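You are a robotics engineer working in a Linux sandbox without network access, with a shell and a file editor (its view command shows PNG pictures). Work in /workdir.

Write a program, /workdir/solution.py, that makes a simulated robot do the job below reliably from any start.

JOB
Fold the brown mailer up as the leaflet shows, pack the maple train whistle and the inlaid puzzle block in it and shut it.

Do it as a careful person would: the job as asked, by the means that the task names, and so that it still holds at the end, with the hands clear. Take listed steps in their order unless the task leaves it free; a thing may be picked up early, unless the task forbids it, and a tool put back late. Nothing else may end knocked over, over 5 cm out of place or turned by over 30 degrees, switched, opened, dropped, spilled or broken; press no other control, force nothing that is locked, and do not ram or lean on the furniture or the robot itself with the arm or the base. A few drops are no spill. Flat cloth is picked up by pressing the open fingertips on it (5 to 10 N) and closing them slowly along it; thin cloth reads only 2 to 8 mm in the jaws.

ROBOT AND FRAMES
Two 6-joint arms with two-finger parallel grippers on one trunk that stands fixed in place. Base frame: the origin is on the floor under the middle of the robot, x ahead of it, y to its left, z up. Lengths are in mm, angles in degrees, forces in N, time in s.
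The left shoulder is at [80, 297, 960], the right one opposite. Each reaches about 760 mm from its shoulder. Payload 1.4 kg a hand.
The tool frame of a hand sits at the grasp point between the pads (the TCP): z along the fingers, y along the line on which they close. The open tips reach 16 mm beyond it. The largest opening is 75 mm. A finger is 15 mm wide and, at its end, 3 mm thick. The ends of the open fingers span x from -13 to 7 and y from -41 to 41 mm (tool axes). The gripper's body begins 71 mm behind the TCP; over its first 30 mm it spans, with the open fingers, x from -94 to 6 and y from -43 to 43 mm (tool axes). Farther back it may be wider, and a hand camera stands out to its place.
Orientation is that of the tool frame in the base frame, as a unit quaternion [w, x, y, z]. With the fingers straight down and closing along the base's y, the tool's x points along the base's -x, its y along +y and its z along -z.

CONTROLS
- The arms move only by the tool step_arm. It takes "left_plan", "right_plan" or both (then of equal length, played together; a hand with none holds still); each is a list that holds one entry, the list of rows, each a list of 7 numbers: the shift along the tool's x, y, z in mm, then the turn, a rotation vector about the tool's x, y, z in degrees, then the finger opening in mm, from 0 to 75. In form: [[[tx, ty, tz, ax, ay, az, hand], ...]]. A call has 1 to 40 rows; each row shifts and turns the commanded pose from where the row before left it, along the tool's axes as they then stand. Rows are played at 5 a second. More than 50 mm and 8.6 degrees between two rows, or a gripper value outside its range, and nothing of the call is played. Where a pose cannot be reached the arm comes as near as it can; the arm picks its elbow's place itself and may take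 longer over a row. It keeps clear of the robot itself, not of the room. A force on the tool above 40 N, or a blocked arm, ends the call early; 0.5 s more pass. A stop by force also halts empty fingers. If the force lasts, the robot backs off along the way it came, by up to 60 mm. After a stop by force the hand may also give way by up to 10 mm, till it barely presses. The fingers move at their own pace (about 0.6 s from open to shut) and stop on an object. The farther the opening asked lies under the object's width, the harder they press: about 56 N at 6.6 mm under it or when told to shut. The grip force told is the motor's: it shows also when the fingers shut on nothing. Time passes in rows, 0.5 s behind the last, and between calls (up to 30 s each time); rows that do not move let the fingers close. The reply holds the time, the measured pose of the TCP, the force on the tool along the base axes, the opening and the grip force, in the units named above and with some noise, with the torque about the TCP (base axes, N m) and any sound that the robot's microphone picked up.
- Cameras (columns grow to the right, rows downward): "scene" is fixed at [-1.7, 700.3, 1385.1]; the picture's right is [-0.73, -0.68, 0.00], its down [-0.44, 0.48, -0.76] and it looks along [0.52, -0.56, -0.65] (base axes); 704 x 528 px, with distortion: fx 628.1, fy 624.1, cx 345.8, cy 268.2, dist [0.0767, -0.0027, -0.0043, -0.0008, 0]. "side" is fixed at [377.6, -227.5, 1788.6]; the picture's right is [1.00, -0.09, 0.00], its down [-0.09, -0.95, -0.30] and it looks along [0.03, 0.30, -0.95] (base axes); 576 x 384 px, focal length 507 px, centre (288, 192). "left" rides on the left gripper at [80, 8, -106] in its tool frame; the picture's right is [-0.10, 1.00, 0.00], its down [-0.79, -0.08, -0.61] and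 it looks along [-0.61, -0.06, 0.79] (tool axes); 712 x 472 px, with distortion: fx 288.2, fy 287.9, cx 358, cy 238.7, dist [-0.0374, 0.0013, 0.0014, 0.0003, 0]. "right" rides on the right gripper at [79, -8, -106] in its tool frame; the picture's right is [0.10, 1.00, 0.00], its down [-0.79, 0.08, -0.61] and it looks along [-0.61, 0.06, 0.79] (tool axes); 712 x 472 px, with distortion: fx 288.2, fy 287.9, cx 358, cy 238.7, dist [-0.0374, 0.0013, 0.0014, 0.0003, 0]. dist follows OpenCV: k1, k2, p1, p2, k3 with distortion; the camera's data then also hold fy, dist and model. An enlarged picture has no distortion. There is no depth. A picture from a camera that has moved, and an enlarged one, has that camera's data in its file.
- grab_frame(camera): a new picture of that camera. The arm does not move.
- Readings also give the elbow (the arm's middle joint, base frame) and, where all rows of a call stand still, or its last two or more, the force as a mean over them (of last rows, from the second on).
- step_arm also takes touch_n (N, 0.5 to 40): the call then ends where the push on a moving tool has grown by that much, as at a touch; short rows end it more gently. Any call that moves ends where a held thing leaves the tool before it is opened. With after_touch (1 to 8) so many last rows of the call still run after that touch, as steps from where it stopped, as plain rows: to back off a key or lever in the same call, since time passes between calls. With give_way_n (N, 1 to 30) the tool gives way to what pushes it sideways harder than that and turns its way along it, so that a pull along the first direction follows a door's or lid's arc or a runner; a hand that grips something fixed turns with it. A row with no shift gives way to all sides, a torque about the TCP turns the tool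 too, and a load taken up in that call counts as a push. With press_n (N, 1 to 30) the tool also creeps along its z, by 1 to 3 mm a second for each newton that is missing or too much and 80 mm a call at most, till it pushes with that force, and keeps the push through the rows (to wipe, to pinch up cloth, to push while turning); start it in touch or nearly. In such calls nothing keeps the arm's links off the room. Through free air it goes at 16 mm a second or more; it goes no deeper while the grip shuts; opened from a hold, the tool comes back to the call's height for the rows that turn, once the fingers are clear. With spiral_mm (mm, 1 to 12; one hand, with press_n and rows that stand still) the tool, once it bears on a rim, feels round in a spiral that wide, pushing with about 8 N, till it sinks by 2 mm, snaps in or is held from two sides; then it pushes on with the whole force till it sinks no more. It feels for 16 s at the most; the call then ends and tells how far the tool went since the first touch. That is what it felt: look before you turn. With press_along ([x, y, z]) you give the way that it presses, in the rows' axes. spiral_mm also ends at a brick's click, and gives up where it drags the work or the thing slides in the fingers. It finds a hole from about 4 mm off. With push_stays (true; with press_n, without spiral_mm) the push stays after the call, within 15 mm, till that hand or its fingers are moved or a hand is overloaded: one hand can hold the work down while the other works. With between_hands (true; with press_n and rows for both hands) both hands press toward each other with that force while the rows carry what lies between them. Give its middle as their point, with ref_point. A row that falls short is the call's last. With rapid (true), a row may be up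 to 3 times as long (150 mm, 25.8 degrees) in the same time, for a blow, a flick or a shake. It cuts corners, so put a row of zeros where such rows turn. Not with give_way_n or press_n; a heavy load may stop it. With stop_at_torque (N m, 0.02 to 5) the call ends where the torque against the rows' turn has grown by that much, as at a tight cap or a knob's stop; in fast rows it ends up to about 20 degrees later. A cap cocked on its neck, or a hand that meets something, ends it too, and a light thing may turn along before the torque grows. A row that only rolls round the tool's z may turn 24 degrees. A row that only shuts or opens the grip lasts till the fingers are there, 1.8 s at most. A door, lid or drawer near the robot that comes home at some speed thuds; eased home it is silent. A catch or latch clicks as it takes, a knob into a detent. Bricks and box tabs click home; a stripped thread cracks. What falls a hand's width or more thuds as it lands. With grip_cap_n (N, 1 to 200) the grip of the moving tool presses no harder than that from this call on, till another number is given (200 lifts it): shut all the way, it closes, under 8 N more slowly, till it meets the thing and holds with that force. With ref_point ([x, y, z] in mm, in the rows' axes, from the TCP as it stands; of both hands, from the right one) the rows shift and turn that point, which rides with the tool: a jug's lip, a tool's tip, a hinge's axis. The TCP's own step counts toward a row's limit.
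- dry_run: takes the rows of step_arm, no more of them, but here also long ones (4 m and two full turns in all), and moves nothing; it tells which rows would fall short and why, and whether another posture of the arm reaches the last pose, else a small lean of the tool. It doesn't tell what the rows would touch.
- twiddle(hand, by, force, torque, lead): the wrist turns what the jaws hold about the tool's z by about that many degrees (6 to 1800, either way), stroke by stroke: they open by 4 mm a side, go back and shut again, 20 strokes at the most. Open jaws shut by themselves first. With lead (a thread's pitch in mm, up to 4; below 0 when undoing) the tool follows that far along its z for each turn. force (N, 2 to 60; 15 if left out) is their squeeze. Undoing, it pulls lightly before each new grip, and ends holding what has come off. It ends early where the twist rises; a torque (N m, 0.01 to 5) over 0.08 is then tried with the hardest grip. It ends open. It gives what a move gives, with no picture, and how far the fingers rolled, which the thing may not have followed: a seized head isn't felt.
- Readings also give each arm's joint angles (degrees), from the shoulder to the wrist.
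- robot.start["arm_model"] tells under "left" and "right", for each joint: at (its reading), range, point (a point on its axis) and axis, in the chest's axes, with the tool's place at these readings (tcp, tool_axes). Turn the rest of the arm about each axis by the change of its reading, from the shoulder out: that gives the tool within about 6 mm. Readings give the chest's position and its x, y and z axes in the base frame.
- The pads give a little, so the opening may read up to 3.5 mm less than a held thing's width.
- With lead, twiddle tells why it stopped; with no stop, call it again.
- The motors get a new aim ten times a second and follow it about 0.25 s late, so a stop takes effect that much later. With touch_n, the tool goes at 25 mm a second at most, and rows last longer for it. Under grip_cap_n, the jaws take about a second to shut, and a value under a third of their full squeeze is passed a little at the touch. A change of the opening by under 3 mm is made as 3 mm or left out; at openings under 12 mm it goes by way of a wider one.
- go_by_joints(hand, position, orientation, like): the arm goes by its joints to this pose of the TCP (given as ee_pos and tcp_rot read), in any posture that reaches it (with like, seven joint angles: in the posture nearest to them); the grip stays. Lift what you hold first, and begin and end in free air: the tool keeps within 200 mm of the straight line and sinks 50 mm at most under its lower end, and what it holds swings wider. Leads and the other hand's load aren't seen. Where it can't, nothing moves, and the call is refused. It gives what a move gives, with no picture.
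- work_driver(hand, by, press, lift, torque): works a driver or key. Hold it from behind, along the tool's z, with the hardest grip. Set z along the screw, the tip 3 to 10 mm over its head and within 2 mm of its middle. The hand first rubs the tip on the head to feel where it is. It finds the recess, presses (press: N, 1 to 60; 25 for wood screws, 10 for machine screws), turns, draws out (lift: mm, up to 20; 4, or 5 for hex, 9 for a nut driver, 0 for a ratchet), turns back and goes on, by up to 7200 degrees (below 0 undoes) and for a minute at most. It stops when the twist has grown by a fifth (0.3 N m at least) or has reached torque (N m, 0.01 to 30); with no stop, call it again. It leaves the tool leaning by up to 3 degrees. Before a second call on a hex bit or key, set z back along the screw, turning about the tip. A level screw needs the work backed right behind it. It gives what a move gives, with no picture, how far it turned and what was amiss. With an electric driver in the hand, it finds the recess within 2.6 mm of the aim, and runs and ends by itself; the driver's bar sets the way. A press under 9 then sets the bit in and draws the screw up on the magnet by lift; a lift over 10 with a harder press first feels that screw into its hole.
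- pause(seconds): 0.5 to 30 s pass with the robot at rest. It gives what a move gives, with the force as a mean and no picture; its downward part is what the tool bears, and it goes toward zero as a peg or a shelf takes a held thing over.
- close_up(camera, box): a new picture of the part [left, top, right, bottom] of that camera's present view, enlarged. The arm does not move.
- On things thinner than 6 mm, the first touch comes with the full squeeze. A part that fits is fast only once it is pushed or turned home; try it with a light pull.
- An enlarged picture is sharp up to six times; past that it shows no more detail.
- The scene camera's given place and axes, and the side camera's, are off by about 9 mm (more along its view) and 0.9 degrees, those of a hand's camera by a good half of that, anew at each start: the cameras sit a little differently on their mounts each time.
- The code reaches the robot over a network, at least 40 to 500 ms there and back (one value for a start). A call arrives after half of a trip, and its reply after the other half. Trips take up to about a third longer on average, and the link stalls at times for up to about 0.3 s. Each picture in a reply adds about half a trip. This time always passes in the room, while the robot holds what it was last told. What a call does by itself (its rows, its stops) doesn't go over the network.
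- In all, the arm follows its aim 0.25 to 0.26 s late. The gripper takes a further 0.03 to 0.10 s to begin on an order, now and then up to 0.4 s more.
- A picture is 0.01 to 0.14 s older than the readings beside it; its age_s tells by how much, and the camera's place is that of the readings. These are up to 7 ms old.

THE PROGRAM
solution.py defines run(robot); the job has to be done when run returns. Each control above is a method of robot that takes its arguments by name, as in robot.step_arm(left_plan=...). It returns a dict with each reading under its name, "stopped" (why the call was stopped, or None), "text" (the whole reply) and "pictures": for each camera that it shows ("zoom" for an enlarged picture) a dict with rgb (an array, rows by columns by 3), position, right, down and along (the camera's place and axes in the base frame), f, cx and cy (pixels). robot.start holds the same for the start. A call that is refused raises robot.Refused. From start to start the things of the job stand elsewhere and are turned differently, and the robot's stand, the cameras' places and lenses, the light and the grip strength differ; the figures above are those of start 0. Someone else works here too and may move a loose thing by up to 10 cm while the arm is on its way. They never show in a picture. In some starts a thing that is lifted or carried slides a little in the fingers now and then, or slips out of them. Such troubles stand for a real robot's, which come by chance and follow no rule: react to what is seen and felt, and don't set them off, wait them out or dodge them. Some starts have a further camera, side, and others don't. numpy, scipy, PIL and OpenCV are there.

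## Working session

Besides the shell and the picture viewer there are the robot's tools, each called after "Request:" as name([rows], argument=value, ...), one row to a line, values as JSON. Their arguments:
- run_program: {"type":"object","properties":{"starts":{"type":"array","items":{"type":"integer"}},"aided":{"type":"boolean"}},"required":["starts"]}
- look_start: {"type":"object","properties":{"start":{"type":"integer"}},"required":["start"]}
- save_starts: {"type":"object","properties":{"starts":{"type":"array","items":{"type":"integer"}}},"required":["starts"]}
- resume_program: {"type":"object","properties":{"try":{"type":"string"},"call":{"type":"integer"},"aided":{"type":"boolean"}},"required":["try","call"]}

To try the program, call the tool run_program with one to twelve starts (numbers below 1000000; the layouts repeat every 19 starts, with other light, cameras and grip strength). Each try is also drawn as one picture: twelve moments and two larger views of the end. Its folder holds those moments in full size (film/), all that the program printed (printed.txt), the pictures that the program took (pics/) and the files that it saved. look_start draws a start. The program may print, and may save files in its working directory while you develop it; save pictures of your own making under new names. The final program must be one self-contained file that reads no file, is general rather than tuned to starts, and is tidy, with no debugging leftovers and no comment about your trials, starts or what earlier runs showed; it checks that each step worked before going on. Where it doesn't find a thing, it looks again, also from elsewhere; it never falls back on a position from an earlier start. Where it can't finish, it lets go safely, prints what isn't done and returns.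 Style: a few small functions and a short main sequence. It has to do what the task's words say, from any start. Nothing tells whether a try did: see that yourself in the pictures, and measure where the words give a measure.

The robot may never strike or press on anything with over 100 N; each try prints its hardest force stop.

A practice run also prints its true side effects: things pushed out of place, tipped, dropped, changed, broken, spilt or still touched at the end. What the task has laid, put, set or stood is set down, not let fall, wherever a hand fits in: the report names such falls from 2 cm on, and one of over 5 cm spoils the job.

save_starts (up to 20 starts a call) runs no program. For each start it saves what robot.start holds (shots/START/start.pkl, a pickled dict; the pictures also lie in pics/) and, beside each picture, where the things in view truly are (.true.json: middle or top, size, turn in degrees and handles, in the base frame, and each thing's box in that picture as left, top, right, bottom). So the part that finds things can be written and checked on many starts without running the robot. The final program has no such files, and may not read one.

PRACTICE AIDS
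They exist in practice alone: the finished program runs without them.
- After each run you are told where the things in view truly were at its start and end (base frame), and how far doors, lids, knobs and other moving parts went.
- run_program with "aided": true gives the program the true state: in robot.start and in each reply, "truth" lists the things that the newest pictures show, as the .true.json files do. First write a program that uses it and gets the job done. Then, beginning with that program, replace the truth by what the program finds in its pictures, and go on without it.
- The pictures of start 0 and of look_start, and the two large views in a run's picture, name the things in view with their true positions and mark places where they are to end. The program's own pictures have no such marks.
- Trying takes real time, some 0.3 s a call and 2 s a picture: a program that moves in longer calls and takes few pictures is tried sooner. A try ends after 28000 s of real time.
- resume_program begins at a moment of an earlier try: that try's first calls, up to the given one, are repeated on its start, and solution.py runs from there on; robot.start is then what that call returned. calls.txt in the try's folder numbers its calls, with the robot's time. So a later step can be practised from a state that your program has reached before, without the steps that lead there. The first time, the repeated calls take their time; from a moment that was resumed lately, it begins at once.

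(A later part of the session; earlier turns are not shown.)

```bash
cd /workdir; cat src/f_moves.py
```

```text
# ---------------------------------------------------------------- getting about without knocking anything

PARKED = vec(-45, -15, 110, 70, 90, 0)
LINK, LINK_MARGIN = 42, 10           # a link's radius, and what the robot itself keeps free round it
# Balls (x, y, z, radius) that fill a finger, measured from its pad, and the gripper's body.
FINGER_BALLS = np.array([
    (6, 1, 14, 2), (-2, 1, 14, 2), (5, 2, 3, 3), (-12, 2, 3, 3), (4, 3, -10, 4), (-23, 3, -10, 4), (2, 6, -24, 6),
    (-35, 6, -24, 6), (-16, 6, -24, 6), (-1, 10, -40, 9), (-25, 10, -40, 9), (-50, 10, -40, 9), (-4, 14, -59, 12),
    (-30, 14, -59, 12), (-56, 14, -59, 12), (-82, 14, -60, 12)], float)
BODY_BALLS = np.array(
    [(x, y, -81, 13) for x in (-83, -57, -31, -5) for y in (-32, 0, 32)] + [(-44, 0, z, 33) for z in (-110, -145, -180)]
    + [(x, 0, -123, 12) for x in (5, 30, 55)] + [(87, 0, -118, 22)], float)


def touch(point, rotation, opening=0, finger=0, push=(0, 0, 0)):
    """The waypoint that has a fingertip (finger 1 or -1 along the tool's y) or the spot between them at a point."""
    tip = FINGERTIP + np.multiply.outer(finger * (opening / 2 + 1), Y)
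    return Way(pose(np.asarray(point, float) - dot(rotation, tip[..., None, :]), rotation), opening, tuple(push))


def arm_balls(arm, joints, opening):
    """Centres and radii of balls that fill the fingers, the gripper's body and the arm's links."""
    finger = FINGER_BALLS + (0, opening / 2, 0, 0)
    gripper = np.vstack([finger, finger * (1, -1, 1, 1), BODY_BALLS, arm.load])
    points, axes, _ = linkage(arm.side, joints)
    _, root, elbow, bend, wrist, _ = np.moveaxis(points, -2, 0)
    motor = wrist + 56 * arm.side * axes[..., 4, :]
    crank = elbow - 60 * between(np.cross(axes[..., 2, :], unit(bend - elbow)), unit(elbow - bend), ELBOW_BEND)
    links = [*np.linspace(root, elbow, 7)[2:], *np.linspace(crank, bend, 6),
             (bend + wrist) / 2, motor, motor + (bend - wrist) * 0.45]
    return (np.concatenate([apply(arm.tool_at(joints), gripper[:, :3]), np.stack(links, -2)], -2),
            np.r_[gripper[:, 3], [LINK] * len(links)])


def ease(arm, way):
    """How far inside their limits the joints are at a waypoint (degrees), or the gripper off the platform (mm)."""
    body = apply(way.tool, [(8, 0, 16), (100, 0, -120), (-44, 0, -190)] +
                 [(x, y, -80) for x in (-94, 6) for y in (-64, 64)])
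    room = np.maximum(body[..., 0] - PLATFORM_FRONT, body[..., 2] - PLATFORM_TOP).min(-1)
    return np.minimum(joint_margin(arm.joints_for(way.tool)), room)


def easiest(arm, choices, enough=12):
    """Of some lists of waypoints, the first that the arm can take with ease, or else the easiest."""
    return max(choices, key=lambda ways: min(enough, *(ease(arm, way) for way in ways)))


class Room:
    """What one arm has to keep clear of: the mailer, the table and the tray, the leaflet, the other arm."""

    def __init__(self, rig, arm, place=None, angles=(), touching=()):
        other = rig.other(arm)
        self.arm, self.far_end, self.tray, self.touching = arm, rig.far_end, rig.tray, touching
        self.other, radii = arm_balls(other, other.goal, max(other.opening, other.width))
        self.other_radii = radii + LINK_MARGIN * (radii == LINK)
        poses = panel_poses(rig.belief.place if place is None else place, {**rig.belief.angles, **dict(angles)})
        self.panels = {name: inverse(panel) for name, panel in poses.items() if name not in touching}

    def gaps(self, joints, opening):
        """For each of the arm's balls, how far it is from the nearest thing."""
        centres, radii = arm_balls(self.arm, joints, opening)
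        x, height = centres[..., 0], centres[..., 2] - TABLE
        gaps = {"table": height, "leaflet": self.far_end + 0.3 * height - x,
                "platform": np.maximum(x - PLATFORM_FRONT, centres[..., 2] - PLATFORM_TOP),
                "tray": self.tray.distance(centres),
                "arm": (cdist(centres.reshape(-1, 3), self.other) - self.other_radii).min(1).reshape(x.shape)
                - LINK_MARGIN * (radii == LINK)}
        for name, back in self.panels.items():
            local = apply(back, centres)
            gaps[name] = np.hypot(np.maximum(outside_by(name, local), 0), local[..., 2] - BOARD / 2) - BOARD / 2
        for name in {"table", "tray"} & set(self.touching):
            gaps[name] = gaps[name] + 99 * (radii < 5)
        self.last = {name: (gap - radii - np.minimum(radii, 12) * 0.6).min(-1) for name, gap in gaps.items()}
        return np.min(list(gaps.values()), 0) - radii, radii

    def gap(self, joints, opening):
        """The least room, with the space between the fingers taken as filled."""
        return np.minimum(self.gaps(joints, opening)[0], self.gaps(joints, 0)[0]).min(-1)

    def spare(self, way):
        """Room to spare at a waypoint beyond what is wise to keep, which is least at the fingertips."""
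        gaps, radii = self.gaps(np.clip(self.arm.joints_for(way.tool), JOINT_LOW, JOINT_HIGH), way.opening)
        return np.minimum((gaps - 0.6 * np.minimum(radii, 12)).min(-1), ease(self.arm, way) - 5)


@dataclass
class Stage:
    """A moment of a motion: a stack of waypoints that would do, given in the mailer's frame."""
    options: Way
    angles: dict                  # the creases that have changed by then
    touching: tuple = ()
    costs: np.ndarray = 0
    families: np.ndarray = 0      # from stage to stage, a plan keeps to one family
    place: np.ndarray = None


@dataclass
class Plan:
    arm: Arm
    ways: list
    picks: list
    spares: list
    cost: float


def plan(rig, arm, stages, limit=np.inf):
    """Pick a waypoint from each stage, so that the hand has room to spare all along and turns little.

    The plan ends early at a stage that would take its cost over the limit."""
    spares, origins, totals, before = [], [], 0, None
    for stage in stages:
        place = rig.belief.place if stage.place is None else stage.place
        spare = Room(rig, arm, place, stage.angles, stage.touching).spare(stage.options.within(place))
        rotations = stage.options.tool[:, :3, :3].reshape(-1, 9)
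        arrivals = np.zeros((len(spare), 1))
        if before:
            arrivals = totals + 6 * (3 - rotations @ before[0].T) + 1e6 * np.not_equal.outer(stage.families, before[1])
        sums = arrivals.min(1) + np.exp(np.minimum(-spare / 3, 10)) + stage.costs
        if sums.min() > limit and before:
            break
        totals, before = sums, (rotations, stage.families)
        spares.append(spare)
        origins.append(arrivals.argmin(1))
    picks = [totals.argmin()]
    for origin in origins[:0:-1]:
        picks.insert(0, origin[picks[0]])
    ways = [replace(stage.options, tool=stage.options.tool[pick]) for stage, pick in zip(stages, picks)]
    return Plan(arm, ways, picks, [spare[pick] for spare, pick in zip(spares, picks)], totals.min())


def route(rig, arm, way, wanted=22):
    """Joint angles that lead to a waypoint by the shortest of some detours that keeps clear of everything."""
    room, opening = Room(rig, arm), max(arm.opening, way.opening)
    low, high = JOINT_LOW + 4, JOINT_HIGH - 4

    def stations(joints):
        tool = arm.tool_at(joints)
        away = unit((tool[:3, 3] - apply(rig.belief.place, (60, 0, 0))) * (1, 1, 0))
        home = unit((shoulder(arm.side) - tool[:3, 3]) * (1, 1, 0))
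        shifts = [up * Z + aside for up in (50, 110, 190, 280) for aside in (0, 70 * away, -60 * tool[:3, 2], -70 * X, 140 * home)]
        return [joints, *np.clip(arm.joints_for(pose(shifts + [20 * Z + 70 * home]) @ tool), low, high)]

    nodes = stations(arm.goal) + stations(np.clip(arm.joints_for(way.tool), JOINT_LOW, JOINT_HIGH))
    first, last = 0, len(nodes) // 2
    ends = [(apply(arm.tool_at(nodes[end]), FINGERTIP), room.gap(nodes[end], opening)) for end in (first, last)]

    @cache
    def lack(a, b):
        joints = np.linspace(nodes[a], nodes[b], 3 + int(abs(nodes[a] - nodes[b]).max() / 2.5))[1:-1]
        tips = apply(arm.tool_at(joints), FINGERTIP)
        needed = np.min([gap - 2 + 0.15 * np.linalg.norm(tips - end, axis=1) for end, gap in ends], 0)
        return (np.minimum(needed, wanted) - room.gap(joints, opening)).max()

    def length(path):
        return sum(np.linalg.norm((nodes[a] - nodes[b]) * (3, 3, 2, 1.5, 1, 0.5)) for a, b in zip(path, path[1:]))

    paths = sorted(((first, a, b, last) for a in range(last) for b in range(last, len(nodes))), key=length)
    for allowed in (0, 6, 14, 30):
        for start, a, b, end in paths:
            if lack(start, a) <= allowed and lack(b, end) <= allowed and lack(a, b) <= allowed:
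                return [nodes[a], nodes[b], nodes[end]]
    raise Unfinished(f"the {arm.name} hand finds no free way")


def travel(rig, arm, way):
    """Take a hand through free air to a waypoint, easing in and out of each leg."""
    ways, before, arm.trim = [], arm.goal, DROOP
    for joints in route(rig, arm, way):
        if abs(joints - before).max() > 0.01:
            tools = arm.tool_at(np.linspace(before, joints, 6))
            count = 4 + sum(steps_between(start, end, 7, 1.1) for start, end in zip(tools, tools[1:])) // 4
            shares = (1 - np.cos(np.linspace(0, np.pi, count + 1)[1:])) / 2
            ways += [Way(tool, way.opening) for tool in arm.tool_at(before + np.outer(shares, joints - before))]
        before = joints
    rig.move({arm: ways or [way]}, pace=45, rest=2)


def park(rig, arm):
    if abs(arm.goal - PARKED).max() > 3:
        travel(rig, arm, Way(arm.tool_at(PARKED), arm.opening))
    if arm.unsure:                               # rows are relative; this makes the command known again
        tool = linkage(arm.side, PARKED)[2]
        rig.call("go_by_joints", hand=arm.name, position=tool[:3, 3].tolist(),
                 orientation=np.roll(Rotation.from_matrix(tool[:3, :3]).as_quat(), 1).tolist())
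        arm.command, arm.unsure = PARKED, False
        log("resync", arm.name, arm.joints - PARKED)


# ---------------------------------------------------------------- looking

HAND_CAMERA, GAZE = vec(80, 0, -106), unit(vec(-0.35, 0, 1))


def viewpoint(target, distance, rotation):
    return Way(pose(target - dot(rotation, (HAND_CAMERA + np.multiply.outer(distance, GAZE))[..., None, :]), rotation), 75)


def lookout(rig, arm, target, heading, pitch, distance):
    """The waypoint that shows a point of the mailer's frame most nearly from where it is asked."""
    swerve, nod, roll, farther = grid(range(-40, 41, 10), range(-10, 21, 10), range(-60, 61, 30), (-40, 0, 40))
    ways = viewpoint(target, distance + farther, aim(heading + swerve, pitch + nod, roll))
    costs = (swerve / 25) ** 2 + (nod / 15) ** 2 + (roll / 70) ** 2 + (farther / 50) ** 2
    return plan(rig, arm, [Stage(ways, {}, (), costs)]).ways[0].within(rig.belief.place)


def look_down(rig, arm, x, y, distance):
    """A picture of a spot of the table, from about straight above it."""
    bearing = np.degrees(np.arctan2(y - shoulder(arm.side)[1], x - shoulder(arm.side)[0]))
    target = apply(inverse(rig.belief.place), (x, y, TABLE))
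    travel(rig, arm, lookout(rig, arm, target, bearing - rig.belief["place"][2], 78, distance))
    return rig.picture(arm.name)


def survey(rig):
    """Look at the mailer with each free hand from its own side, and from elsewhere if it is not made out."""
    free = [arm for arm in rig.arms.values() if not arm.holds]
    for arm in free:
        park(rig, arm)
    if not free:
        return
    for heading, pitch, distance in ((45, 66, 350), (10, 70, 420), (80, 66, 420)):
        pictures = []
        for arm in free:
            travel(rig, arm, lookout(rig, arm, vec(15, 15 * arm.side, 45), -heading * arm.side, pitch, distance))
            pictures.append(rig.picture(arm.name))
            park(rig, arm)
        if rig.study([*pictures, rig.picture("scene")]):
            if rig.right in free:
                rig.spot(pictures[-1], rig.tray, rig.tray.pose[:3, 3], 100)
            return
    raise Unfinished("the mailer cannot be made out")


def find(rig, thing, *likely):
    """Look for a thing from above: first at some likely places, then all over the table."""
    for x, y, *_ in (*likely, *((x, y) for y in (-230, 0, 230, -400, 400) for x in (420, 290, 550))):
        arm = rig.right if y < 100 else rig.left
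        park(rig, rig.other(arm))
        if rig.spot(look_down(rig, arm, x, y, 200 + thing.size[0]), thing, (x, y), 50 + thing.size[0]):
            return
    raise Unfinished(f"the {thing.name} is not to be seen")


def approach(rig, found):
    """Take a hand to the start of a plan and look from there; gives the plan's waypoints in the base frame."""
    arm = found.arm
    travel(rig, arm, found.ways[0].within(rig.belief.place))
    rig.glance(arm)
    ways = [way.within(rig.belief.place) for way in found.ways]
    rig.move({arm: ways[:1]})
    rig.settle(arm)
    return ways


def insist(rig, failure, done, step, *arguments, tries=4):
    """Repeat a step until the pictures show that it has worked."""
    for _ in range(tries):
        if done():
            return
        log(f"--- {step.__name__}", *[getattr(each, "name", getattr(each, "__name__", each)) for each in arguments])
        with suppress(Astray):
            step(rig, *arguments)
        survey(rig)
    if not done():
        raise Unfinished(failure)


def find_blank(rig):
    """Find the flat blank, from more than one place if need be; gives the picture that showed it."""
    for arm, x, y in ((rig.left, 400, 170), (rig.right, 420, 0), (rig.left, 420, 350), (rig.right, 420, -250)):
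        rig.belief.reset("place", (x, y, 0), (200, 200, 60))
        picture = look_down(rig, arm, x, y, 400)
        park(rig, arm)
        if rig.learn(picture, 220, 90, 10):
            xs = mailer_points(rig.belief.place, rig.belief.angles)[:, 0]
            rig.far_end = xs.max()
            return picture
    raise Unfinished("the mailer's blank is not to be seen")


def calibrate(rig, arm):
    """Learn an arm's errors from pictures of the flat blank, taken in varied postures; tells whether enough showed it."""
    target, learnt = apply(rig.belief.place, (20, 50 * arm.side, 0)), 0
    bearing = np.degrees(np.arctan2(*(target - shoulder(arm.side))[1::-1]))
    for swerve, pitch, roll, distance in ((0, 85, 0, 300), (-40, 70, -75, 240), (50, 60, -50, 230),
                                          (0, 60, 0, 220), (-50, 60, 50, 230), (40, 70, 75, 240)):
        ways = [viewpoint(target, distance + farther, aim(bearing + swerve * share, pitch, roll))
                for share in (1, 0.6, 0.3, 0) for farther in (0, 40, 80)]
        ways = [way for way in ways if ease(arm, way) > 3]
        if ways:
            travel(rig, arm, ways[0])
            learnt += rig.learn(rig.picture(arm.name), 64 if learnt < 2 else 24, 8)
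    park(rig, arm)
    return learnt > 2


def get_bearings(rig):
    """Find the blank and learn the errors of arms and cameras from it; start again if it has been moved meanwhile."""
    for arm in rig.arms.values():
        park(rig, arm)
    for _ in range(4):
        rig.belief.adopt(Belief())
        overview = find_blank(rig)
        if calibrate(rig, rig.right) and calibrate(rig, rig.left) and rig.learn(overview):
            break
    else:
        raise Unfinished("the pictures of the blank do not agree")
    rig.learn(rig.picture("scene"), 48, 4)
    xs = mailer_points(rig.belief.place, rig.belief.angles)[:, 0]
    rig.near_end, rig.far_end, rig.belief.free = xs.min(), xs.max() + 5, HINGES
    find(rig, rig.tray)
    park(rig, rig.right)


# ---------------------------------------------------------------- pinching panels

def grasps_at(x, y, fingers, flip):
    """Poses in the flat blank's frame with the board between the pads."""
    x, y, z = np.broadcast_arrays(x, y, np.full(len(flip), BOARD / 2))
    return pose(np.column_stack([x, y, z]), axes_from(fingers, flip[:, None] * np.cross(Z, fingers)))


def grip_stages(rig, name, grasps, goals, costs=0, also=(), back=40):
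    """Stages that pinch a panel in one of some ways and take it through some sets of crease angles."""
    angles, families, touching = rig.belief.angles, np.arange(len(grasps)), (name, *also)
    around = panel_pose(name, angles) @ grasps
    return [Stage(Way(around @ pose(-back * Z), 32), {}, touching, 0, families),
            Stage(Way(around, 32), {}, touching, costs, families),
            *(Stage(Way(panel_pose(name, {**angles, **goal}) @ grasps, 0), goal, touching, 0, families) for goal in goals)]


def pinch(rig, found):
    """Bring the open fingers round a panel's edge and shut them on it; gives the plan's further waypoints."""
    arm, (ready, around, held, *rest) = found.arm, approach(rig, found)
    log("pinch", arm.name, np.round(found.spares), round(found.cost, 1))
    rig.move({arm: [around]}, pace=8, rest=2)
    rig.move({arm: [around.toward(held, share) for share in (0.25, 0.5, 0.75, 1)]}, pace=8, rest=3, grip_cap_n=200)
    rig.st("shut", arm)
    rig.belief.expect()
    if not arm.holds:
        rig.move({arm: [around, ready]}, pace=15)
        raise Astray
    return [held, *rest]


def let_go(rig, arm, way=None, back=45):
    """Open the fingers, on the way to a waypoint, and draw them back."""
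    way = replace(way or arm.way, opening=min(arm.width + 30, 75), push=(0, 0, 0))
    rig.move({arm: [replace(arm.way, opening=min(arm.width + 18, 75), push=(0, 0, 0)), way]}, pace=15)
    rig.move({arm: easiest(arm, [[way.shifted(up * Z - (back - up) * way.tool[:3, 2])] for up in (0, 20, 40)])}, pace=15)
    rig.st("away", arm)


def bend_plan(rig, arm, name, farthest):
    slant, flip = grid(range(10, 81, 10), (1, -1))
    outward, along = (X, arm.side * Y) if name == "tuck" else (arm.side * Y, X)
    spot = vec(268, arm.side * 66) if name == "tuck" else vec(198, arm.side * 123)
    grasps = grasps_at(*spot, -between(outward, along, slant), flip)
    return plan(rig, arm, grip_stages(rig, name, grasps, [{name: fold} for fold in np.linspace(rig.belief[name], farthest, 7)]))


def bend(rig, arm, name, farthest):
    """Pinch a flap of the lid, bend it over and give the crease time to set."""
    ways = pinch(rig, bend_plan(rig, arm, name, farthest))
    rig.move({arm: ways[1:]}, pace=12)
    rig.st("bend", arm, rig.other(arm))
    rig.call("pause", seconds=25)
    rig.move({arm: ways[-2:-4:-1]}, pace=12)
    let_go(rig, arm)
    rig.belief.expect({name: springs_back_to(farthest) + 7})


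def clamp_plan(rig, arm, places=(), limit=np.inf):
    """Pinch the lid itself, reaching across its unfolded wing; at each of some places the hand has to get off it again."""
    slant, flip, along = grid(range(0, 56, 5), (1, -1), (170, 185, 200))
    grasps = grasps_at(along, arm.side * 80, -between(arm.side * Y, X, slant), flip)
    ready, around, held = grip_stages(rig, "lid", grasps, [{}], ((slant - 30) / 40) ** 2, (f"{arm.name} wing",), 85)
    found = plan(rig, arm, [ready, around, held, *(replace(stage, place=place) for place in places for stage in (held, ready))], limit)
    return replace(found, ways=found.ways[:2] + found.ways[2:3] * ((len(found.ways) - 1) // 2))
```

```bash
cd /workdir; cat src/g_walls.py src/h_sides.py
```

```text
# ---------------------------------------------------------------- lifting flat panels, moving the blank, raising walls

OUTWARD = {"front": -1, "back": 1}
EAR_LENGTH = 55.3


def ear_of(wall, side):
    return f"{HAND[side]} {wall} ear"


def pry_plan(rig, arm, name, along, width):
    """With one fingertip in a flat panel's crease and one at its edge, the hand leans over and takes the edge along."""
    panel = PANELS[name]
    crease = panel_pose(panel.parent, rig.belief.angles) @ pose(panel.hinge * (1, 1, 0) + along * X,
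                                                                axes_from(Z, np.cross(panel.axis, Z)))
    flat = [other for other in PANELS if panel_pose(other, rig.belief.angles)[2, 2] > 0.94]
    heading, pitch = grid((90, -90), range(45, 130, 5))

    def stage(lean, height, opening, push=0):
        rotation = turn(Y, lean) @ aim(heading, pitch)
        ways = touch((10, 0, height), rotation, opening, np.sign(rotation[:, 0, 1]), (0, 0, -push)).within(crease)
        return Stage(ways, {}, ("table", name, *flat), ((pitch - 90) / 40) ** 2, np.arange(len(pitch)))

    span = width + 10
    return plan(rig, arm, [stage(-3.5, 15, 75), stage(-3.5, 3, 75, 17), stage(-3.5, 3, span, 17), stage(-1.5, 3, span, 18),
                           stage(12, 3, width, 18), stage(52, 3, width - 3, 12), stage(52, 15, 75), stage(20, 60, 75)])


def pry(rig, found):
    arm, (_, down, closed, levelled, begun, leaning, loose, clear) = found.arm, approach(rig, found)
    log("pry", arm.name, np.round(found.spares), round(found.cost, 1))
    rig.move({arm: [replace(down, push=(0, 0, 0)), down]}, pace=6, rest=2)
    shutting = [closed] * 2 + [closed.toward(levelled, share) for share in np.linspace(0, 1, 10)]
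    rig.move({arm: [replace(way, opening=0) for way in shutting]}, grip_cap_n=6)
    rig.st("caught", arm)
    leans = [levelled.toward(begun, 0.4), levelled.toward(begun, 0.7), begun, leaning]
    rig.move({arm: [replace(way, opening=0) for way in leans]}, pace=12)
    rig.st("leant", arm)
    rig.move({arm: [replace(leaning, opening=75, push=(0, 0, -3)), loose, clear]}, grip_cap_n=200)


def ear_stages(rig, wall, side, folds, places=None):
    """Stages that pinch an ear's corner and then carry its wall through some angles, the ear bending as suits the arm."""
    ear, angles = ear_of(wall, side), rig.belief.angles
    slant, flip, bend = grid(range(30, 111, 10), (1, -1), range(-40, 81, 5))
    corner = np.column_stack([OUTWARD[wall] * (59 + np.interp(slant, (0, 45, 90), (48, 40, 27))),
                              side * (95 + np.interp(slant, (0, 45, 90), (20, 35, 47))), np.full(len(slant), BOARD / 2)])
    fingers = -between(OUTWARD[wall] * X, side * Y, slant)
    grasps, families = pose(corner, axes_from(fingers, flip[:, None] * np.cross(Z, fingers))), slant * flip
    now, first = panel_pose(ear, angles) @ grasps, panel_pose(ear, {wall: folds[0], ear: bend}) @ grasps
    around = pose(apply(now, -7 * Z) - apply(first, -7 * Z)) @ first
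    lower_tip = apply(around, FINGERTIP)[:, 2] - 17 * abs(around[:, 2, 1])
    around = pose(np.clip(7 - lower_tip, 0, 9)[:, None] * around[:, :3, 1] * np.sign(around[:, 2:3, 1])) @ around
    askew = 0.004 * ((bend - angles[ear]) ** 2 + (folds[0] - angles[wall]) ** 2)
    stages = [Stage(Way(pose(-35 * now[:, :3, 2]) @ around, 32), {}, (ear,), askew, families),
              Stage(Way(around, 32), {}, (ear,), askew, families)]
    for fold, place in zip(folds, places or [None] * len(folds)):
        least, most = np.interp(fold, (0, 90, 145), (-10, -25, -40)), np.interp(fold, (90, 120, 145), (80, 10, -10))
        stages.append(Stage(Way(panel_pose(ear, {wall: fold, ear: bend}) @ grasps, 0), {wall: fold}, (ear,),
                            1e3 * ((bend < least) | (bend > most)), families, place))
    return stages


def clear_place(rig, x, y, heading):
    """The place nearest to a wanted one where the mailer is on the table and off the leaflet and the tray."""
    points = mailer_points(on_table((0, 0, heading)), rig.belief.angles)
    x = max(x, rig.near_end - 20 - points[SAMPLE_PANEL == 0, 0].min())
    x = min(x, (rig.far_end + 0.3 * (points[:, 2] - TABLE) - points[:, 0]).min())
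    while rig.tray.distance(points + (x, y, 0)).min() < 22:
        y += 5
    return vec(x, y, heading)


def is_at(rig, place):
    return (abs(rig.belief["place"] - place) < (14, 18, 6)).all()


def is_lifted(rig, wall):
    return rig.belief[wall] + rig.belief[ear_of(wall, LEFT)] > 18


def lift_ear(rig, wall):
    ear = ear_of(wall, LEFT)
    pry(rig, min((pry_plan(rig, arm, ear, OUTWARD[wall] * 83, EAR_LENGTH) for arm in rig.arms.values()),
                 key=lambda each: each.cost))
    rig.belief.expect({ear: 24})


def drag(rig, target):
    """Slide the mailer toward a place: by its lid if that stands, else by a left ear, which has to be lifted first."""
    stops = [rig.belief["place"]] + [clear_place(rig, *stop) for stop in np.linspace(rig.belief["place"], target, 7)[1:]]
    places, choices = list(map(on_table, stops)), []
    if rig.belief["back"] > 60:
        choices = [(clamp_plan(rig, arm, places[1:], limit=20), None) for arm in rig.arms.values()]
    else:
        for wall in OUTWARD:
            with rig.belief.supposing({} if is_lifted(rig, wall) else {ear_of(wall, LEFT): 24}):
                stages = ear_stages(rig, wall, LEFT, [rig.belief[wall]] * len(places), places)
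                choices.append((plan(rig, rig.left, stages, limit=30), wall))
    found, wall = min(choices, key=lambda choice: choice[0].cost - 10 * len(choice[0].ways) + 18 * (choice[1] == "front"))
    if len(found.ways) < 4:
        raise Astray
    if wall and not is_lifted(rig, wall):
        return lift_ear(rig, wall)
    pinch(rig, found)
    rig.move({found.arm: list(map(Way.within, found.ways[2:], places))}, pace=12, rest=3)
    rig.belief.reset("place", stops[len(found.ways) - 3], (8, 8, 4))
    rig.st("dragged", found.arm)
    let_go(rig, found.arm, back=45 if wall else 85)
    rig.belief.expect({ear_of(wall, LEFT): 25} if wall else {})


def move_to(rig, x, y, heading):
    target = clear_place(rig, x, y, heading)
    insist(rig, "the mailer does not move to where it can be worked on", lambda: is_at(rig, target), drag, target)


def fold_by_ear(rig, wall):
    """Fold a wall by its left ear as far as the arm gets, and hold it there for the crease to set."""
    now, choices = rig.belief[wall], []
    for head_start in (0, 15, 30) if now > 12 else (0,):
        folds = np.r_[now + head_start:146:14, 153]
        found = plan(rig, rig.left, ear_stages(rig, wall, LEFT, folds), limit=25 if now < 12 and wall == "back" else 32)
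        choices.append((found, folds[:max(len(found.ways) - 2, 0)]))
    found, folds = min(choices, key=lambda choice: choice[0].cost - choice[1].max(initial=0))
    if len(folds) < 2:
        raise Astray
    arm, ways, rest = found.arm, pinch(rig, found), springs_back_to(folds[-1])
    rig.move({arm: [replace(way, push=(0, 0, -3)) for way in ways[1:]]}, pace=12)
    rig.st(f"fold {folds[-1]:.0f}", arm)
    rig.call("pause", seconds=25)
    rig.move({arm: [replace(way, push=(0, 0, -1.5)) for way, fold in zip(ways, folds) if fold > rest + 22][::-1] or ways[-1:]},
             pace=12)
    let_go(rig, arm, ways[abs(folds - rest - 8).argmin()])
    rig.belief.expect({wall: rest + 5, **{ear_of(wall, side): 10 for side in HAND}})


def folding_place(rig, wall):
    """Where the left hand can follow a wall's ear all the way round; the leaflet may leave little room for the lid."""
    if wall == "front":
        return clear_place(rig, 422, 175, -19)
    x = clear_place(rig, np.clip(rig.far_end - 295, 320, 365), 230, 14)[0]
    return clear_place(rig, x, np.clip(rig.belief["place"][1], 200, 260), np.interp(x, (305, 340, 390), (5, 18, 27)))


def raise_wall(rig, wall):
    """The next step toward having a wall stand: get the mailer in place, lift the wall's left ear, or fold."""
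    place = folding_place(rig, wall)
    if not is_at(rig, place):
        drag(rig, place)
    elif not is_lifted(rig, wall):
        lift_ear(rig, wall)
    else:
        fold_by_ear(rig, wall)


def raise_walls(rig):
    insist(rig, "the back wall does not stand", lambda: rig.belief["back"] > 82, raise_wall, "back", tries=24)
    rig.mark("back")
    insist(rig, "the front wall does not stand", lambda: rig.belief["front"] > 66, raise_wall, "front", tries=20)
# ---------------------------------------------------------------- ears and side walls

WORKING_PLACE = {LEFT: (400, 195, 0), RIGHT: (368, 180, 20)}      # where each hand gets at its side of the mailer
PACKING_PLACE = (380, 65, -30)
# Points on the edges of the shut fingers.
STYLUS = np.array([(x, y * np.interp(z, (-60, -13, 0, 16), (26, 7, 4.5, 2.3)), z) for z in range(16, -70, -4)
                   for x in np.linspace(np.interp(z, (-52, -40, 16), (-90, -58, -4)), 8, 4) for y in (-1, 1)])


def hold_plan(rig, arm):
    """Pinch the front wall from above, near the arm's own end and leaning away from the other."""
    lean, flip, along = grid(range(-10, 56, 5), (1, -1), (40, 50, 60))
    grasps = grasps_at(-105, arm.side * along, -between(-X, arm.side * Y, lean), flip)
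    body = apply(panel_pose("front", {"front": 90}) @ grasps, BODY_BALLS[:, :3])
    crowding = np.exp(-(arm.side * body[..., 1] - BODY_BALLS[:, 3]).min(1) / 25)
    return plan(rig, arm, grip_stages(rig, "front", grasps, [{"front": 87}], crowding))


def take_hold(rig, arm):
    if rig.other(arm).holds:
        let_go(rig, rig.other(arm))
        park(rig, rig.other(arm))
        raise Astray
    held, = pinch(rig, hold_plan(rig, arm))
    rig.move({arm: [replace(held, push=(0, 0, -4))]})
    rig.belief.expect({"front": 87}, 4)


def hold(rig, arm):
    insist(rig, "the front wall cannot be held", lambda: arm.holds, take_hold, arm)


def set_ear(rig, arm, wall):
    """Pinch a folded ear from above and bring it, and its wall, square."""
    ear = ear_of(wall, arm.side)
    slant, flip = grid(range(0, 61, 5), (1, -1))
    grasps = grasps_at(OUTWARD[wall] * 99, arm.side * 130, -between(OUTWARD[wall] * X, arm.side * Y, slant), flip)
    stages = grip_stages(rig, ear, grasps, [{}, {wall: 92, ear: 90}, {wall: 86, ear: 90}])
    _, beyond, square = pinch(rig, plan(rig, arm, stages))
    rig.move({arm: [beyond]}, pace=6, rest=8)
    rig.st("beyond", arm)
    rig.move({arm: [square]}, pace=3)
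    let_go(rig, arm)
    rig.belief.expect({wall: 84, ear: 90}, 4)


def stylus_stage(name, angles, spot, outward, tilts, slants, back=0, push=1.5):
    """The shut fingers' tip on the underside of a panel, at a spot of the flat blank.

    The hand is tilted off the panel's face, and slanted from a direction along it toward the panel's far edge."""
    tilt, slant, roll = grid(tilts, slants, range(-180, 180, 15))
    far = np.cross(PANELS[name].axis, Z)
    fingers = -between(between(outward, -far, slant), -Z, tilt)
    rotation = axes_from(fingers, Z) @ turn(Z, roll)
    points = vec(*spot, 0) + (STYLUS - FINGERTIP) @ rotation.swapaxes(1, 2)
    proud = np.where(outside_by(name, points) < 0, points[..., 2], 0).max(1)
    ways = touch(vec(*spot, 0) - proud[:, None] * Z - back * fingers, rotation, push=push * Z)
    return Stage(ways.within(panel_pose(name, angles)), angles, (name,), (proud / 10) ** 2)


def ear_plan(rig, arm, wall):
    ear, angles = ear_of(wall, arm.side), rig.belief.angles

    def stage(bend, **more):
        return stylus_stage(ear, {**angles, ear: bend}, (OUTWARD[wall] * 87, arm.side * 133), OUTWARD[wall] * X,
                            (-30, -15, 0, 15, 30, 45), (-20, 0, 20, 35, 50), **more)

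    start = angles[ear] - 18
    return plan(rig, arm, [stage(start, back=55, push=0), stage(start, push=0),
                           *map(stage, np.linspace(start + 25, 152, 7)), stage(75, push=0), stage(70, back=55, push=0)])


def fold_ear(rig, arm, wall):
    hold(rig, rig.other(arm))
    found = ear_plan(rig, arm, wall)
    log("ear", np.round(found.spares), found.cost)
    _, *ways, loose, clear = approach(rig, found)
    rig.move({arm: ways}, pace=12)
    rig.call("pause", seconds=20)
    rig.st("swept", arm)
    rig.move({arm: [*ways[-2:-4:-1], loose, clear]}, pace=15)
    rig.belief.expect({ear_of(wall, arm.side): 86})


def fold_ears(rig):
    move_to(rig, *WORKING_PLACE[LEFT])
    for arm in (rig.right, rig.left):
        for wall in OUTWARD:
            ear = ear_of(wall, arm.side)
            insist(rig, f"the {ear} does not stay in", lambda: rig.belief[ear] > 72, fold_ear, arm, wall)


SPRUNG, STANDING = 25, 80          # a side flap that is higher than this has been lifted before, or is rolled down


def flap_of(side):
    return [f"{HAND[side]} {part}" for part in ("outer", "inner", "rim")]


def side_plan(rig, arm):
    """The shut fingers lift a side flap and bend it over; opening, they then roll it down round the ears and squeeze it.

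    A flap that is bent over already is taken between the open fingers at once."""
    side, (pitch, along) = arm.side, grid(range(45, 91, 5), range(-35, 11, 5))
    outer, inner = (rig.belief[name] for name in flap_of(side)[:2])

    def stage(y, z, lean, opening, folds, press=0):
        tips = np.column_stack([along, 0 * along + side * y, 0 * along + z])
        ways = touch(tips, turn(X, -side * lean) @ aim(0, pitch), opening, -side, (0, 0, -press))
        touching = ("table", "floor", *flap_of(side), ear_of("front", side), ear_of("back", side))
        return Stage(ways, dict(zip(flap_of(side), folds)), touching, (along / 40) ** 2 + ((pitch - 90) / 80) ** 2)

    def lifting(rise, radius, lean, opening=0):
        tip = vec(98, 0) + radius * vec(*cos_sin(rise)) - (opening + 2) * (opening > 0) * vec(*cos_sin(-lean))
        return stage(*tip, lean, opening, (max(rise, outer), inner))

    def rolling(dip, squeeze=0):
        y, z = vec(92, 63) - np.interp(dip, (-10, 66), (42, 59)) * vec(*cos_sin(dip))
        lean = np.interp(dip, (0, 60), (25, 0))
        return stage(y, z, lean, (102 - squeeze - y) / cos_sin(lean)[0], (90, 45 + dip / 2), 2 * (dip > -20))

    if outer > STANDING:
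        stages = [stage(74, z, 0, 38, (90, 90)) for z in (85, 16)]
    elif outer > SPRUNG and inner > 35:
        rises = outer - 12, outer - 12, *np.linspace(outer - 10, 95, 7)
        stages = [*map(lifting, rises, (110, 75, *[48] * 7), (50, 50, *np.linspace(50, 27, 7)), [62] * 9),
                  *(rolling(dip, 6) for dip in (-10, 15, 35, 52, 66))]
    else:
        low = max(outer - 20, 6.5)
        stages = [*map(lifting, (low + 4, low - 1, low, *np.linspace(low + 18, 85, 4)), (160, 140, 110, *[104] * 4),
                       (50, 50, 50, 50, 43, 35, 28)), *map(rolling, (-60, -35, -10, 15, 35, 52, 66))]
    return plan(rig, arm, [*stages, stage(94, 16, 0, 0, (90, 90))])


def slide(rig, holder, target):
    """Take the mailer to a place with the hand that holds its front wall."""
    held = holder.way.within(inverse(rig.belief.place))
    stops = np.linspace(rig.belief["place"], target, 5)[1:]
    rig.move({holder: [replace(held.within(on_table(stop)), push=(0, 0, -1)) for stop in stops]}, pace=6)
    rig.move({holder: [held.within(on_table(target))]}, rest=3)
    rig.belief.reset("place", target, (8, 8, 4))
    survey(rig)


def make_way(rig, arm):
    """Have the other hand hold the mailer in a good place, with the lid's wing and the back ear out of a side flap's way."""
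    side, wing = arm.side, f"{arm.name} wing"
    hold(rig, rig.other(arm))
    target = clear_place(rig, *WORKING_PLACE[side])
    if not is_at(rig, target):
        slide(rig, rig.other(arm), target)
    insist(rig, f"the lid's {wing} is in the way",
           lambda: apply(panel_pose(wing, rig.belief.angles), (170, side * 137, 0))[0] > 56, bend, arm, wing, -25)
    if rig.belief[f"{arm.name} outer"] <= SPRUNG and (rig.belief["back"] < 83 or abs(rig.belief[ear_of("back", side)] - 90) > 5):
        set_ear(rig, arm, "back")


def roll_side(rig, arm, ways):
    """Roll a side flap up and over; if it lies flat, the other hand tips the mailer for the fingers to get under it."""
    side, holder = arm.side, rig.other(arm)
    held, pivot = holder.way, rig.belief.place @ pose((0, -side * (100 if rig.belief[f"{holder.name} outer"] > 60 else 150), 0))
    if rig.belief[f"{arm.name} outer"] <= SPRUNG:
        tipped = held.within(pivot @ pose(rotation=turn(X, side * 9.5)) @ inverse(pivot))
        rig.move({holder: [replace(tipped, push=(0, 0, 0))]}, pace=4)
    rig.move({arm: ways[1:3]}, pace=10)
    rig.st("under", arm)
    rig.move({arm: [ways[3]], holder: [held]}, pace=6)
    rig.move({arm: ways[4:]}, pace=10)
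    rig.st("over", arm)


def latch(rig, arm, shut, clicks):
    """Squeeze a rolled-down wall and bear on it ever more off-centre, which drives the inner wall's tabs into their slots."""
    along = apply(shut.tool, FINGERTIP)[0]

    def way(opening, lean=0, press=0, lever=0):
        tip, rotation = vec(along, arm.side * 94.5, 25), turn(X, arm.side * lean) @ shut.tool[:3, :3]
        return replace(touch(tip, rotation, opening, 0, (0, 0, -press)).within(rig.belief.place),
                       at=FINGERTIP - lever * arm.side * Y @ rotation)

    rig.move({arm: [way(18)]}, pace=4, rest=2)
    rig.settle(arm, within=3)
    rig.move({arm: [way(0)]}, rest=4)
    rig.st("regrip", arm)
    if rig.other(arm).holds:
        let_go(rig, rig.other(arm))
        park(rig, rig.other(arm))
    for lean, press, lever in zip(range(0, 13, 2), (9, 14, 17, 19, 20, 20, 20), (20, 65, 95, 115, 130, 145, 155)):
        if not rig.move({arm: [way(0, lean, press, lever)]}, pace=1, rest=3, again=0) or rig.clicks >= clicks:
            break
        rig.st(f"lean {lean}", arm)
    rig.st(f"lean {lean}", arm)
    rig.move({arm: [way(0, lean / 2, 6, 50)]}, pace=2)


def fold_side(rig, arm, clicks):
    standing = rig.belief[f"{arm.name} outer"] > STANDING
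    if not standing:
        make_way(rig, arm)
    found = side_plan(rig, arm)
    log("side", np.round(found.spares), found.cost)
    ways = approach(rig, found)
    if not standing:
        roll_side(rig, arm, ways[:10])
    rig.move({arm: ways[1 if standing else 10:]}, pace=6, rest=4)
    rig.st("shut", arm, rig.other(arm))
    rig.mark(f"squeezed {arm.name}")
    rig.belief.expect({**dict.fromkeys(flap_of(arm.side)[:2], 90), "front": 88, "back": 88}, 7)
    if 5 < arm.width < 16:
        latch(rig, arm, found.ways[-1], clicks)
    let_go(rig, arm, back=80)


def rim_plan(rig, arm):
    heading, pitch, tilt = grid((90, -90), (80, 85, 90, 95, 100), range(0, 21, 5))
    rotation = turn(Y, -tilt) @ aim(heading, pitch)

    def stage(height, press):
        ways = touch(vec(0, arm.side * 93.5, height) + 3 * rotation[:, :, 0], rotation, 50, 0, (0, 0, -press))
        touching = (*flap_of(arm.side), *(ear_of(wall, arm.side) for wall in OUTWARD))
        return Stage(ways, {}, touching, ((pitch - 90) / 10) ** 2 + (tilt / 5) ** 2, np.arange(len(tilt)))

    return plan(rig, arm, [stage(85, 0), stage(64, 0), *(stage(63, press) for press in (5, 10, 15, 21, 12, 0)), stage(90, 0)])


def press_rim(rig, arm):
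    """Press on a side wall's rim with both fingertips, which drives its tabs all the way home."""
    _, *ways = approach(rig, rim_plan(rig, arm))
    for way in ways:
        rig.move({arm: [way]}, pace=6, rest=3)
        rig.st("rim", arm)
        if apply(arm.tool, FINGERTIP)[2] < TABLE + 52:
            rig.move({arm: ways[-1:]}, pace=6)
            raise Astray
    rig.seated.add(arm.side)


def fold_sides(rig):
    for arm in (rig.left, rig.right):
        clicks = rig.clicks + 2                  # each of a wall's two tabs clicks as it drops into its slot
        insist(rig, f"the {arm.name} side wall has not clicked home", lambda: rig.clicks >= clicks, fold_side, arm, clicks, tries=6)
        rig.belief.fix({f"{arm.name} {part}": 90 for part in ("outer", "inner", "front ear", "back ear")})
        rig.mark(f"side {arm.name}")
    rig.belief.fix({"front": 90, "back": 90})
    move_to(rig, *PACKING_PLACE)
    rig.mark("turned")
    for arm in rig.arms.values():
        insist(rig, f"the {arm.name} side wall is not pressed home", lambda: arm.side in rig.seated, press_rim, arm)
```

```bash
cd /workdir; cat src/i_pack.py src/j_lid.py src/m_main.py
```

```text
# ---------------------------------------------------------------- packing

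def pack_plan(rig, arm, item):
    """Take an item across its width and lay it along a wall of the mailer, leaning away from that wall."""
    lying, width = inverse(rig.belief.place) @ item.pose, item.size[1]

    def stage(centre, heading, leans, favoured, up, opening, touching):
        pitch, flip, lean, tip = grid(range(60, 121, 10), (0, 180), leans, (-10, -5, 0, 5, 10))
        grasps = touch((0, 0, 2.5 - item.size[2] / 2), aim(0, pitch)).tool @ pose(3 * X)
        rise = up + width / 2 * abs(cos_sin(lean)[1]) + (opening < width + 10) * item.size[0] / 2 * abs(cos_sin(tip)[1])
        tools = pose(centre + np.outer(rise, Z), turn(Z, heading) @ turn(X, lean) @ turn(Y, tip) @ turn(Z, flip)) @ grasps
        costs = ((lean - favoured) / 6) ** 2 + ((pitch - 90) / 30) ** 2 + (tip / 7) ** 2 + 1e3 * (opening > width + 10) * abs(tip)
        costs += np.exp(np.minimum(-ease(arm, Way(pose(60 * (up == 0) * Z) @ rig.belief.place @ tools, opening)), 10))
        return Stage(Way(tools, opening, (0, 0, -1.5 * (up == 0))), {}, touching, costs, pitch)

    heading, away = to_twist(lying)[5], -np.sign(item.spot)
    taking = [stage(lying[:3, 3], heading, range(-15, 16, 3), 0, up, width + 22, ("tray", "table")) for up in (55, 0)]
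    laying = [stage(vec(item.spot, arm.side * (60 - item.size[0] / 2), BOARD + item.size[2] / 2), 90, away * np.arange(2, 26, 2),
                    away * 11, up, width + 5, ("table", "floor")) for up in (80, 0)]
    return plan(rig, arm, taking + laying)


def pick_up(rig, arm, item, above, around):
    """Grip an item as it is seen to lie from just above it, and lift it; gives the waypoint at which it was taken."""
    lying = item.pose
    travel(rig, arm, above)
    rig.settle(arm)
    if not rig.spot(rig.picture(arm.name), item, lying[:3, 3], 30):
        raise Astray
    change = to_twist(inverse(lying) @ item.pose)
    change[5] = wrapped(change[5], 180)
    log("item", change, item.score)
    if np.linalg.norm(change) > 30:
        raise Astray
    around = around.within(lying @ from_twist(change) @ inverse(lying))
    rig.move({arm: [around.shifted(28 * Z)]}, pace=10)
    rig.settle(arm)
    rig.move({arm: [around]}, pace=6, rest=2)
    rig.st("around", arm)
    if apply(arm.tool, FINGERTIP)[2] < apply(around.tool, FINGERTIP)[2] + 9:
        rig.move({arm: [replace(around, opening=0)]}, rest=5, grip_cap_n=200)
    rig.st("grip", arm)
    if abs(arm.width - item.size[1] + 1) > 4:
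        rig.move({arm: [around, around.shifted(55 * Z)]}, pace=10)
        raise Astray
    rig.move({arm: [replace(around.shifted(30 * Z), opening=0)]}, pace=10)
    spots = np.column_stack(grid(np.linspace(-0.5, 0.5, 6), (-0.5, 0.5), [0])) * (item.size - 16)
    arm.load = np.column_stack([apply(inverse(around.tool) @ item.pose, spots), np.full(len(spots), 17)])
    return around


def set_down(rig, arm, laid):
    """Lower the held item till it rests, and draw the opened fingers off it."""
    above = replace(laid.shifted(55 * Z), opening=0)
    if np.linalg.norm(above.tool[:3, 3] - arm.tool[:3, 3]) > 70:
        travel(rig, arm, above)
    arm.load = arm.load[:0]
    if not arm.holds:
        let_go(rig, arm, back=0)
        raise Astray
    rig.move({arm: [above, replace(laid.shifted(10 * Z), opening=0), replace(laid, opening=0)]}, pace=8, rest=3)
    rig.st("laid", arm)
    rig.move({arm: [replace(laid, push=(0, 0, 0))]}, rest=4)
    rig.move({arm: [laid.shifted(-25 * laid.tool[:3, 2]), laid.shifted(80 * Z)]}, pace=8)


def pack(rig, item):
    """Put an item into the mailer; if the mailer turns out to have moved, put the item back."""
    bed = apply(rig.belief.place, item.spot * X)
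    find(rig, item, *[each.pose[:3, 3] for each in (item, rig.tray) if each.pose is not None], bed)
    if is_packed(rig, item):
        return
    found = min((pack_plan(rig, arm, item) for arm in rig.arms.values()), key=lambda each: each.cost)
    log("pack", found.arm.name, np.round(found.spares), found.cost)
    if found.cost > 300:
        raise Unfinished(f"the {item.name} is out of reach")
    arm, (above, around, over, laid) = found.arm, found.ways
    park(rig, rig.other(arm))
    taken = pick_up(rig, arm, item, above.within(rig.belief.place), around.within(rig.belief.place))
    try:
        approach(rig, replace(found, ways=[replace(over, opening=0)]))
    except Unfinished:
        set_down(rig, arm, taken)
        raise
    set_down(rig, arm, laid.within(rig.belief.place))
    rig.spot(rig.picture(arm.name), item, bed, 50)
    rig.belief.expect()


def is_packed(rig, item):
    return item.pose is not None and (abs(apply(inverse(rig.belief.place), item.pose[:3, 3])[:2]) < (48, 70)).all()


def pack_items(rig):
    move_to(rig, *PACKING_PLACE)
    for item in rig.items:
        insist(rig, f"the {item.name} is not in the mailer", lambda: is_packed(rig, item), pack, item)
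# ---------------------------------------------------------------- the lid

BENT = 35               # a flap that stands at more than this has been folded
CAGE = 39.0             # the opening at which the fingertips keep the tuck folded while they ride on its corner
TUCKED = 116.0          # here the tuck meets the wings; folded no farther, it springs back against the front wall


def crease_frame(name, angles):
    """A frame on a panel's crease that rides with its parent: x toward the unfolded panel, z the way that it folds."""
    panel = PANELS[name]
    return panel_pose(panel.parent, angles) @ pose(panel.hinge, axes_from(Z, np.cross(Z, panel.axis)))


def rolling_stages(rig, name, tilt, flip, along, radius, moment, farthest):
    """One fingertip bends a flap of the lid on over, while the other comes round behind the lid."""
    fingers = -between(X, Y, tilt)
    rotation, crease = axes_from(fingers, flip[:, None] * np.cross(Z, fingers)), crease_frame(name, rig.belief.angles)
    start = rig.belief[name]

    def stage(fold, back=0, press=0):
        outward = between(-Z, X, fold)
        tips = radius * between(X, Z, fold) + 2 * outward + np.outer(along, Y) - back * fingers
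        opening = radius * cos_sin(max(fold, 90))[1] + np.interp(fold, (90, 150, 175), (18, 6, -2))
        ways = touch(tips, rotation, opening, flip, -press * outward).within(crease)
        touching = (name, "lid") if fold > 100 else (name,)
        return Stage(ways, {name: np.clip(fold, start, 175)}, touching, (tilt / 60) ** 2, np.arange(len(tilt)))

    folds = np.linspace(start, farthest, 8)
    presses = moment / radius * np.minimum(0.25 + 0.4 * np.arange(8), 1) * (folds < 150)
    return [stage(start - 25, 25), stage(start - 25), *map(stage, folds, 0 * folds, presses)]


def roll(rig, arm, ways):
    """Go through the waypoints that roll a flap over, with the other hand braced against them."""
    holder = rig.other(arm)
    held = holder.way
    for way in ways:
        braced = replace(held, push=-way.push, at=apply(inverse(held.tool) @ way.tool, FINGERTIP))
        rig.move({arm: [way], holder: [braced]}, pace=10)
    rig.st("roll", arm, holder)


def flatten_plan(rig, arm):
    tilt, flip, along = grid(range(-40, 41, 10), (1, -1), -arm.side * vec(178, 190))
    return plan(rig, arm, rolling_stages(rig, f"{arm.name} wing", tilt, flip, along, 32, 110, 176))


def flatten(rig, arm):
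    """Fold a wing flat onto the lid and keep both squeezed."""
    found = flatten_plan(rig, arm)
    log("flatten", np.round(found.spares), found.cost)
    roll(rig, arm, approach(rig, found)[1:])
    rig.call("pause", seconds=25)
    rig.belief.expect({f"{arm.name} wing": 172}, 3)


def unroll(rig, arm):
    """Open the fingers that squeeze a wing, so that it springs back clear of them."""
    held = Way(arm.tool, 0)
    inward = np.sign(held.tool[:3, 1] @ (rig.belief.place @ panel_pose("lid", rig.belief.angles))[:3, 2]) * held.tool[:3, 1]
    for opening, shift in ((25, 3), (50, 14), (75, 26)):
        rig.move({arm: [replace(held.shifted(shift * inward), opening=opening)]}, pace=6, rest=2)
    rig.move({arm: [arm.way.shifted(-back * held.tool[:3, 2]) for back in (35, 70)]}, pace=8)
    rig.belief.expect({f"{arm.name} wing": 104})
    rig.st("unrolled", arm)


def release(rig, arm):
    """Let go of the mailer, whether the fingers squeeze a wing onto the lid or pinch a single panel."""
    if arm.width > 4:
        unroll(rig, arm)
    else:
        let_go(rig, arm, back=85)


def back_up(rig, arm):
    """Set the shut fingers behind the back wall, so that the mailer cannot slide away from the other hand."""
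    def stage(back):
        return stylus_stage("back", rig.belief.angles, (104, arm.side * 15), arm.side * Y, (10, 20, 30, 40), (25, 35, 45, 55), back, 0)

    found = plan(rig, arm, [stage(50), stage(0)])
    log("back up", np.round(found.spares), found.cost)
    near, there = (way.within(rig.belief.place) for way in found.ways)
    travel(rig, arm, near)
    rig.settle(arm)
    rig.move({arm: [there]}, pace=8)
    return near


def close_plan(rig, arm):
    """The fingers roll the tuck over and ride on its corner with the lid, till it is inside the front wall."""
    tilt, flip, along = grid(range(-30, 31, 10), (1, -1), (-25, 0, 25))

    def stage(lid, lag, opening, tip, finger, press, prop=0, up=0):
        fingers = -between(X, Y, tilt) @ turn(Y, lag).T
        rotation = axes_from(fingers, flip[:, None] * np.cross(turn(Y, lag) @ Z, fingers))
        angles = {**rig.belief.angles, "lid": lid, "tuck": 100}
        ways = touch(tip + np.outer(along, Y), rotation, opening, finger * flip, (-prop, 0, press))
        ways = ways.within(pose(up * Z) @ crease_frame("tuck", angles))
        return Stage(ways, angles, ("tuck", "lid"), (along / 40) ** 2, np.arange(len(tilt)))

    def riding(lid, lag):
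        radius = ((CAGE + 2) * cos_sin(lag)[0] - 2.9) / cos_sin(TUCKED)[1]
        return stage(lid, lag, CAGE, radius * between(X, Z, TUCKED) + 2 * between(-Z, X, TUCKED), 1, 2, np.interp(lid, (0, 40), (7.5, 9.5)))

    lids, on_lid = np.linspace(rig.belief["lid"], 72, 8), vec(-36, 0, -1.5)
    return plan(rig, arm, [*rolling_stages(rig, "tuck", tilt, flip, along, 34, 200, TUCKED),
                           *map(riding, lids, np.interp(lids, (0, 30, 72), (0, 22, 42))),
                           stage(74, 66, 50, on_lid, -1, 2), stage(80, 80, 50, on_lid, -1, 3),
                           stage(90, 90, 50, on_lid, -1, 12), stage(90, 90, 50, on_lid, -1, 0, up=60)])


def close_lid(rig, arm):
    rig.mark("close")
    found, holder = close_plan(rig, arm), rig.other(arm)
    log("close", np.round(found.spares), found.cost)
    ways = approach(rig, found)
    roll(rig, arm, ways[1:10])
    rig.move({arm: [ways[10]], holder: [replace(holder.way, push=(0, 0, 0))]}, pace=8, rest=3)
    rig.st("vee", arm, holder)
    if rig.crease("tuck", TUCKED) < 95:
        let_go(rig, arm, back=70)
        raise Astray
    unroll(rig, holder)
    away = back_up(rig, holder)
    behind = holder.way
    for way in ways[11:]:
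        rig.move({arm: [way], holder: [replace(behind, push=way.push * (-0.6, -0.6, 0))]}, pace=8, rest=2)
        rig.st("close", arm, holder)
    rig.move({holder: [away]}, pace=15)
    rig.belief.expect({"lid": 90, "tuck": 90})


def steadied(rig, arm, step, *arguments):
    """The next move toward a step of one hand's, for which the other hand has to hold the lid."""
    holder = rig.other(arm)
    if not holder.holds and rig.belief[f"{holder.name} wing"] < BENT:
        pinch(rig, clamp_plan(rig, holder))
    elif not holder.holds:
        flatten(rig, holder)
    elif arm.holds:
        release(rig, arm)
    else:
        step(rig, arm, *arguments)


def bend_flaps(rig):
    move_to(rig, 383, 65, 0)
    rig.mark("placed")
    for arm, name, farthest in ((rig.left, "left wing", 120), (rig.right, "right wing", 120), (rig.right, "tuck", 82)):
        insist(rig, f"the lid's {name} does not stay bent", lambda: rig.belief[name] > BENT, steadied, arm, bend, name, farthest, tries=7)


def shut_lid(rig):
    insist(rig, "the lid is not shut", lambda: rig.belief["lid"] > 84, steadied, rig.left, close_lid, tries=6)
# ---------------------------------------------------------------- the job

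STEPS = {"find the blank": get_bearings, "raise the back and front walls": raise_walls, "fold the ears in": fold_ears,
         "roll the side walls over": fold_sides, "pack the whistle and the block": pack_items,
         "bend the lid's wings and tuck": bend_flaps, "shut the lid": shut_lid}


def clear_hands(rig):
    for arm in rig.arms.values():
        if arm.holds:
            release(rig, arm)
    for arm in rig.arms.values():
        with suppress(Unfinished):
            park(rig, arm)


def run(robot):
    rig, to_do = Rig(robot), list(STEPS)
    try:
        while to_do:
            STEPS[to_do[0]](rig)
            rig.mark(STEPS[to_do[0]].__name__)
            to_do.pop(0)
        print("The mailer is folded, packed and shut.")
    except Unfinished as failure:
        print(f"Stopped, because {failure}. Not done: {', '.join(to_do)}.")
    clear_hands(rig)
```

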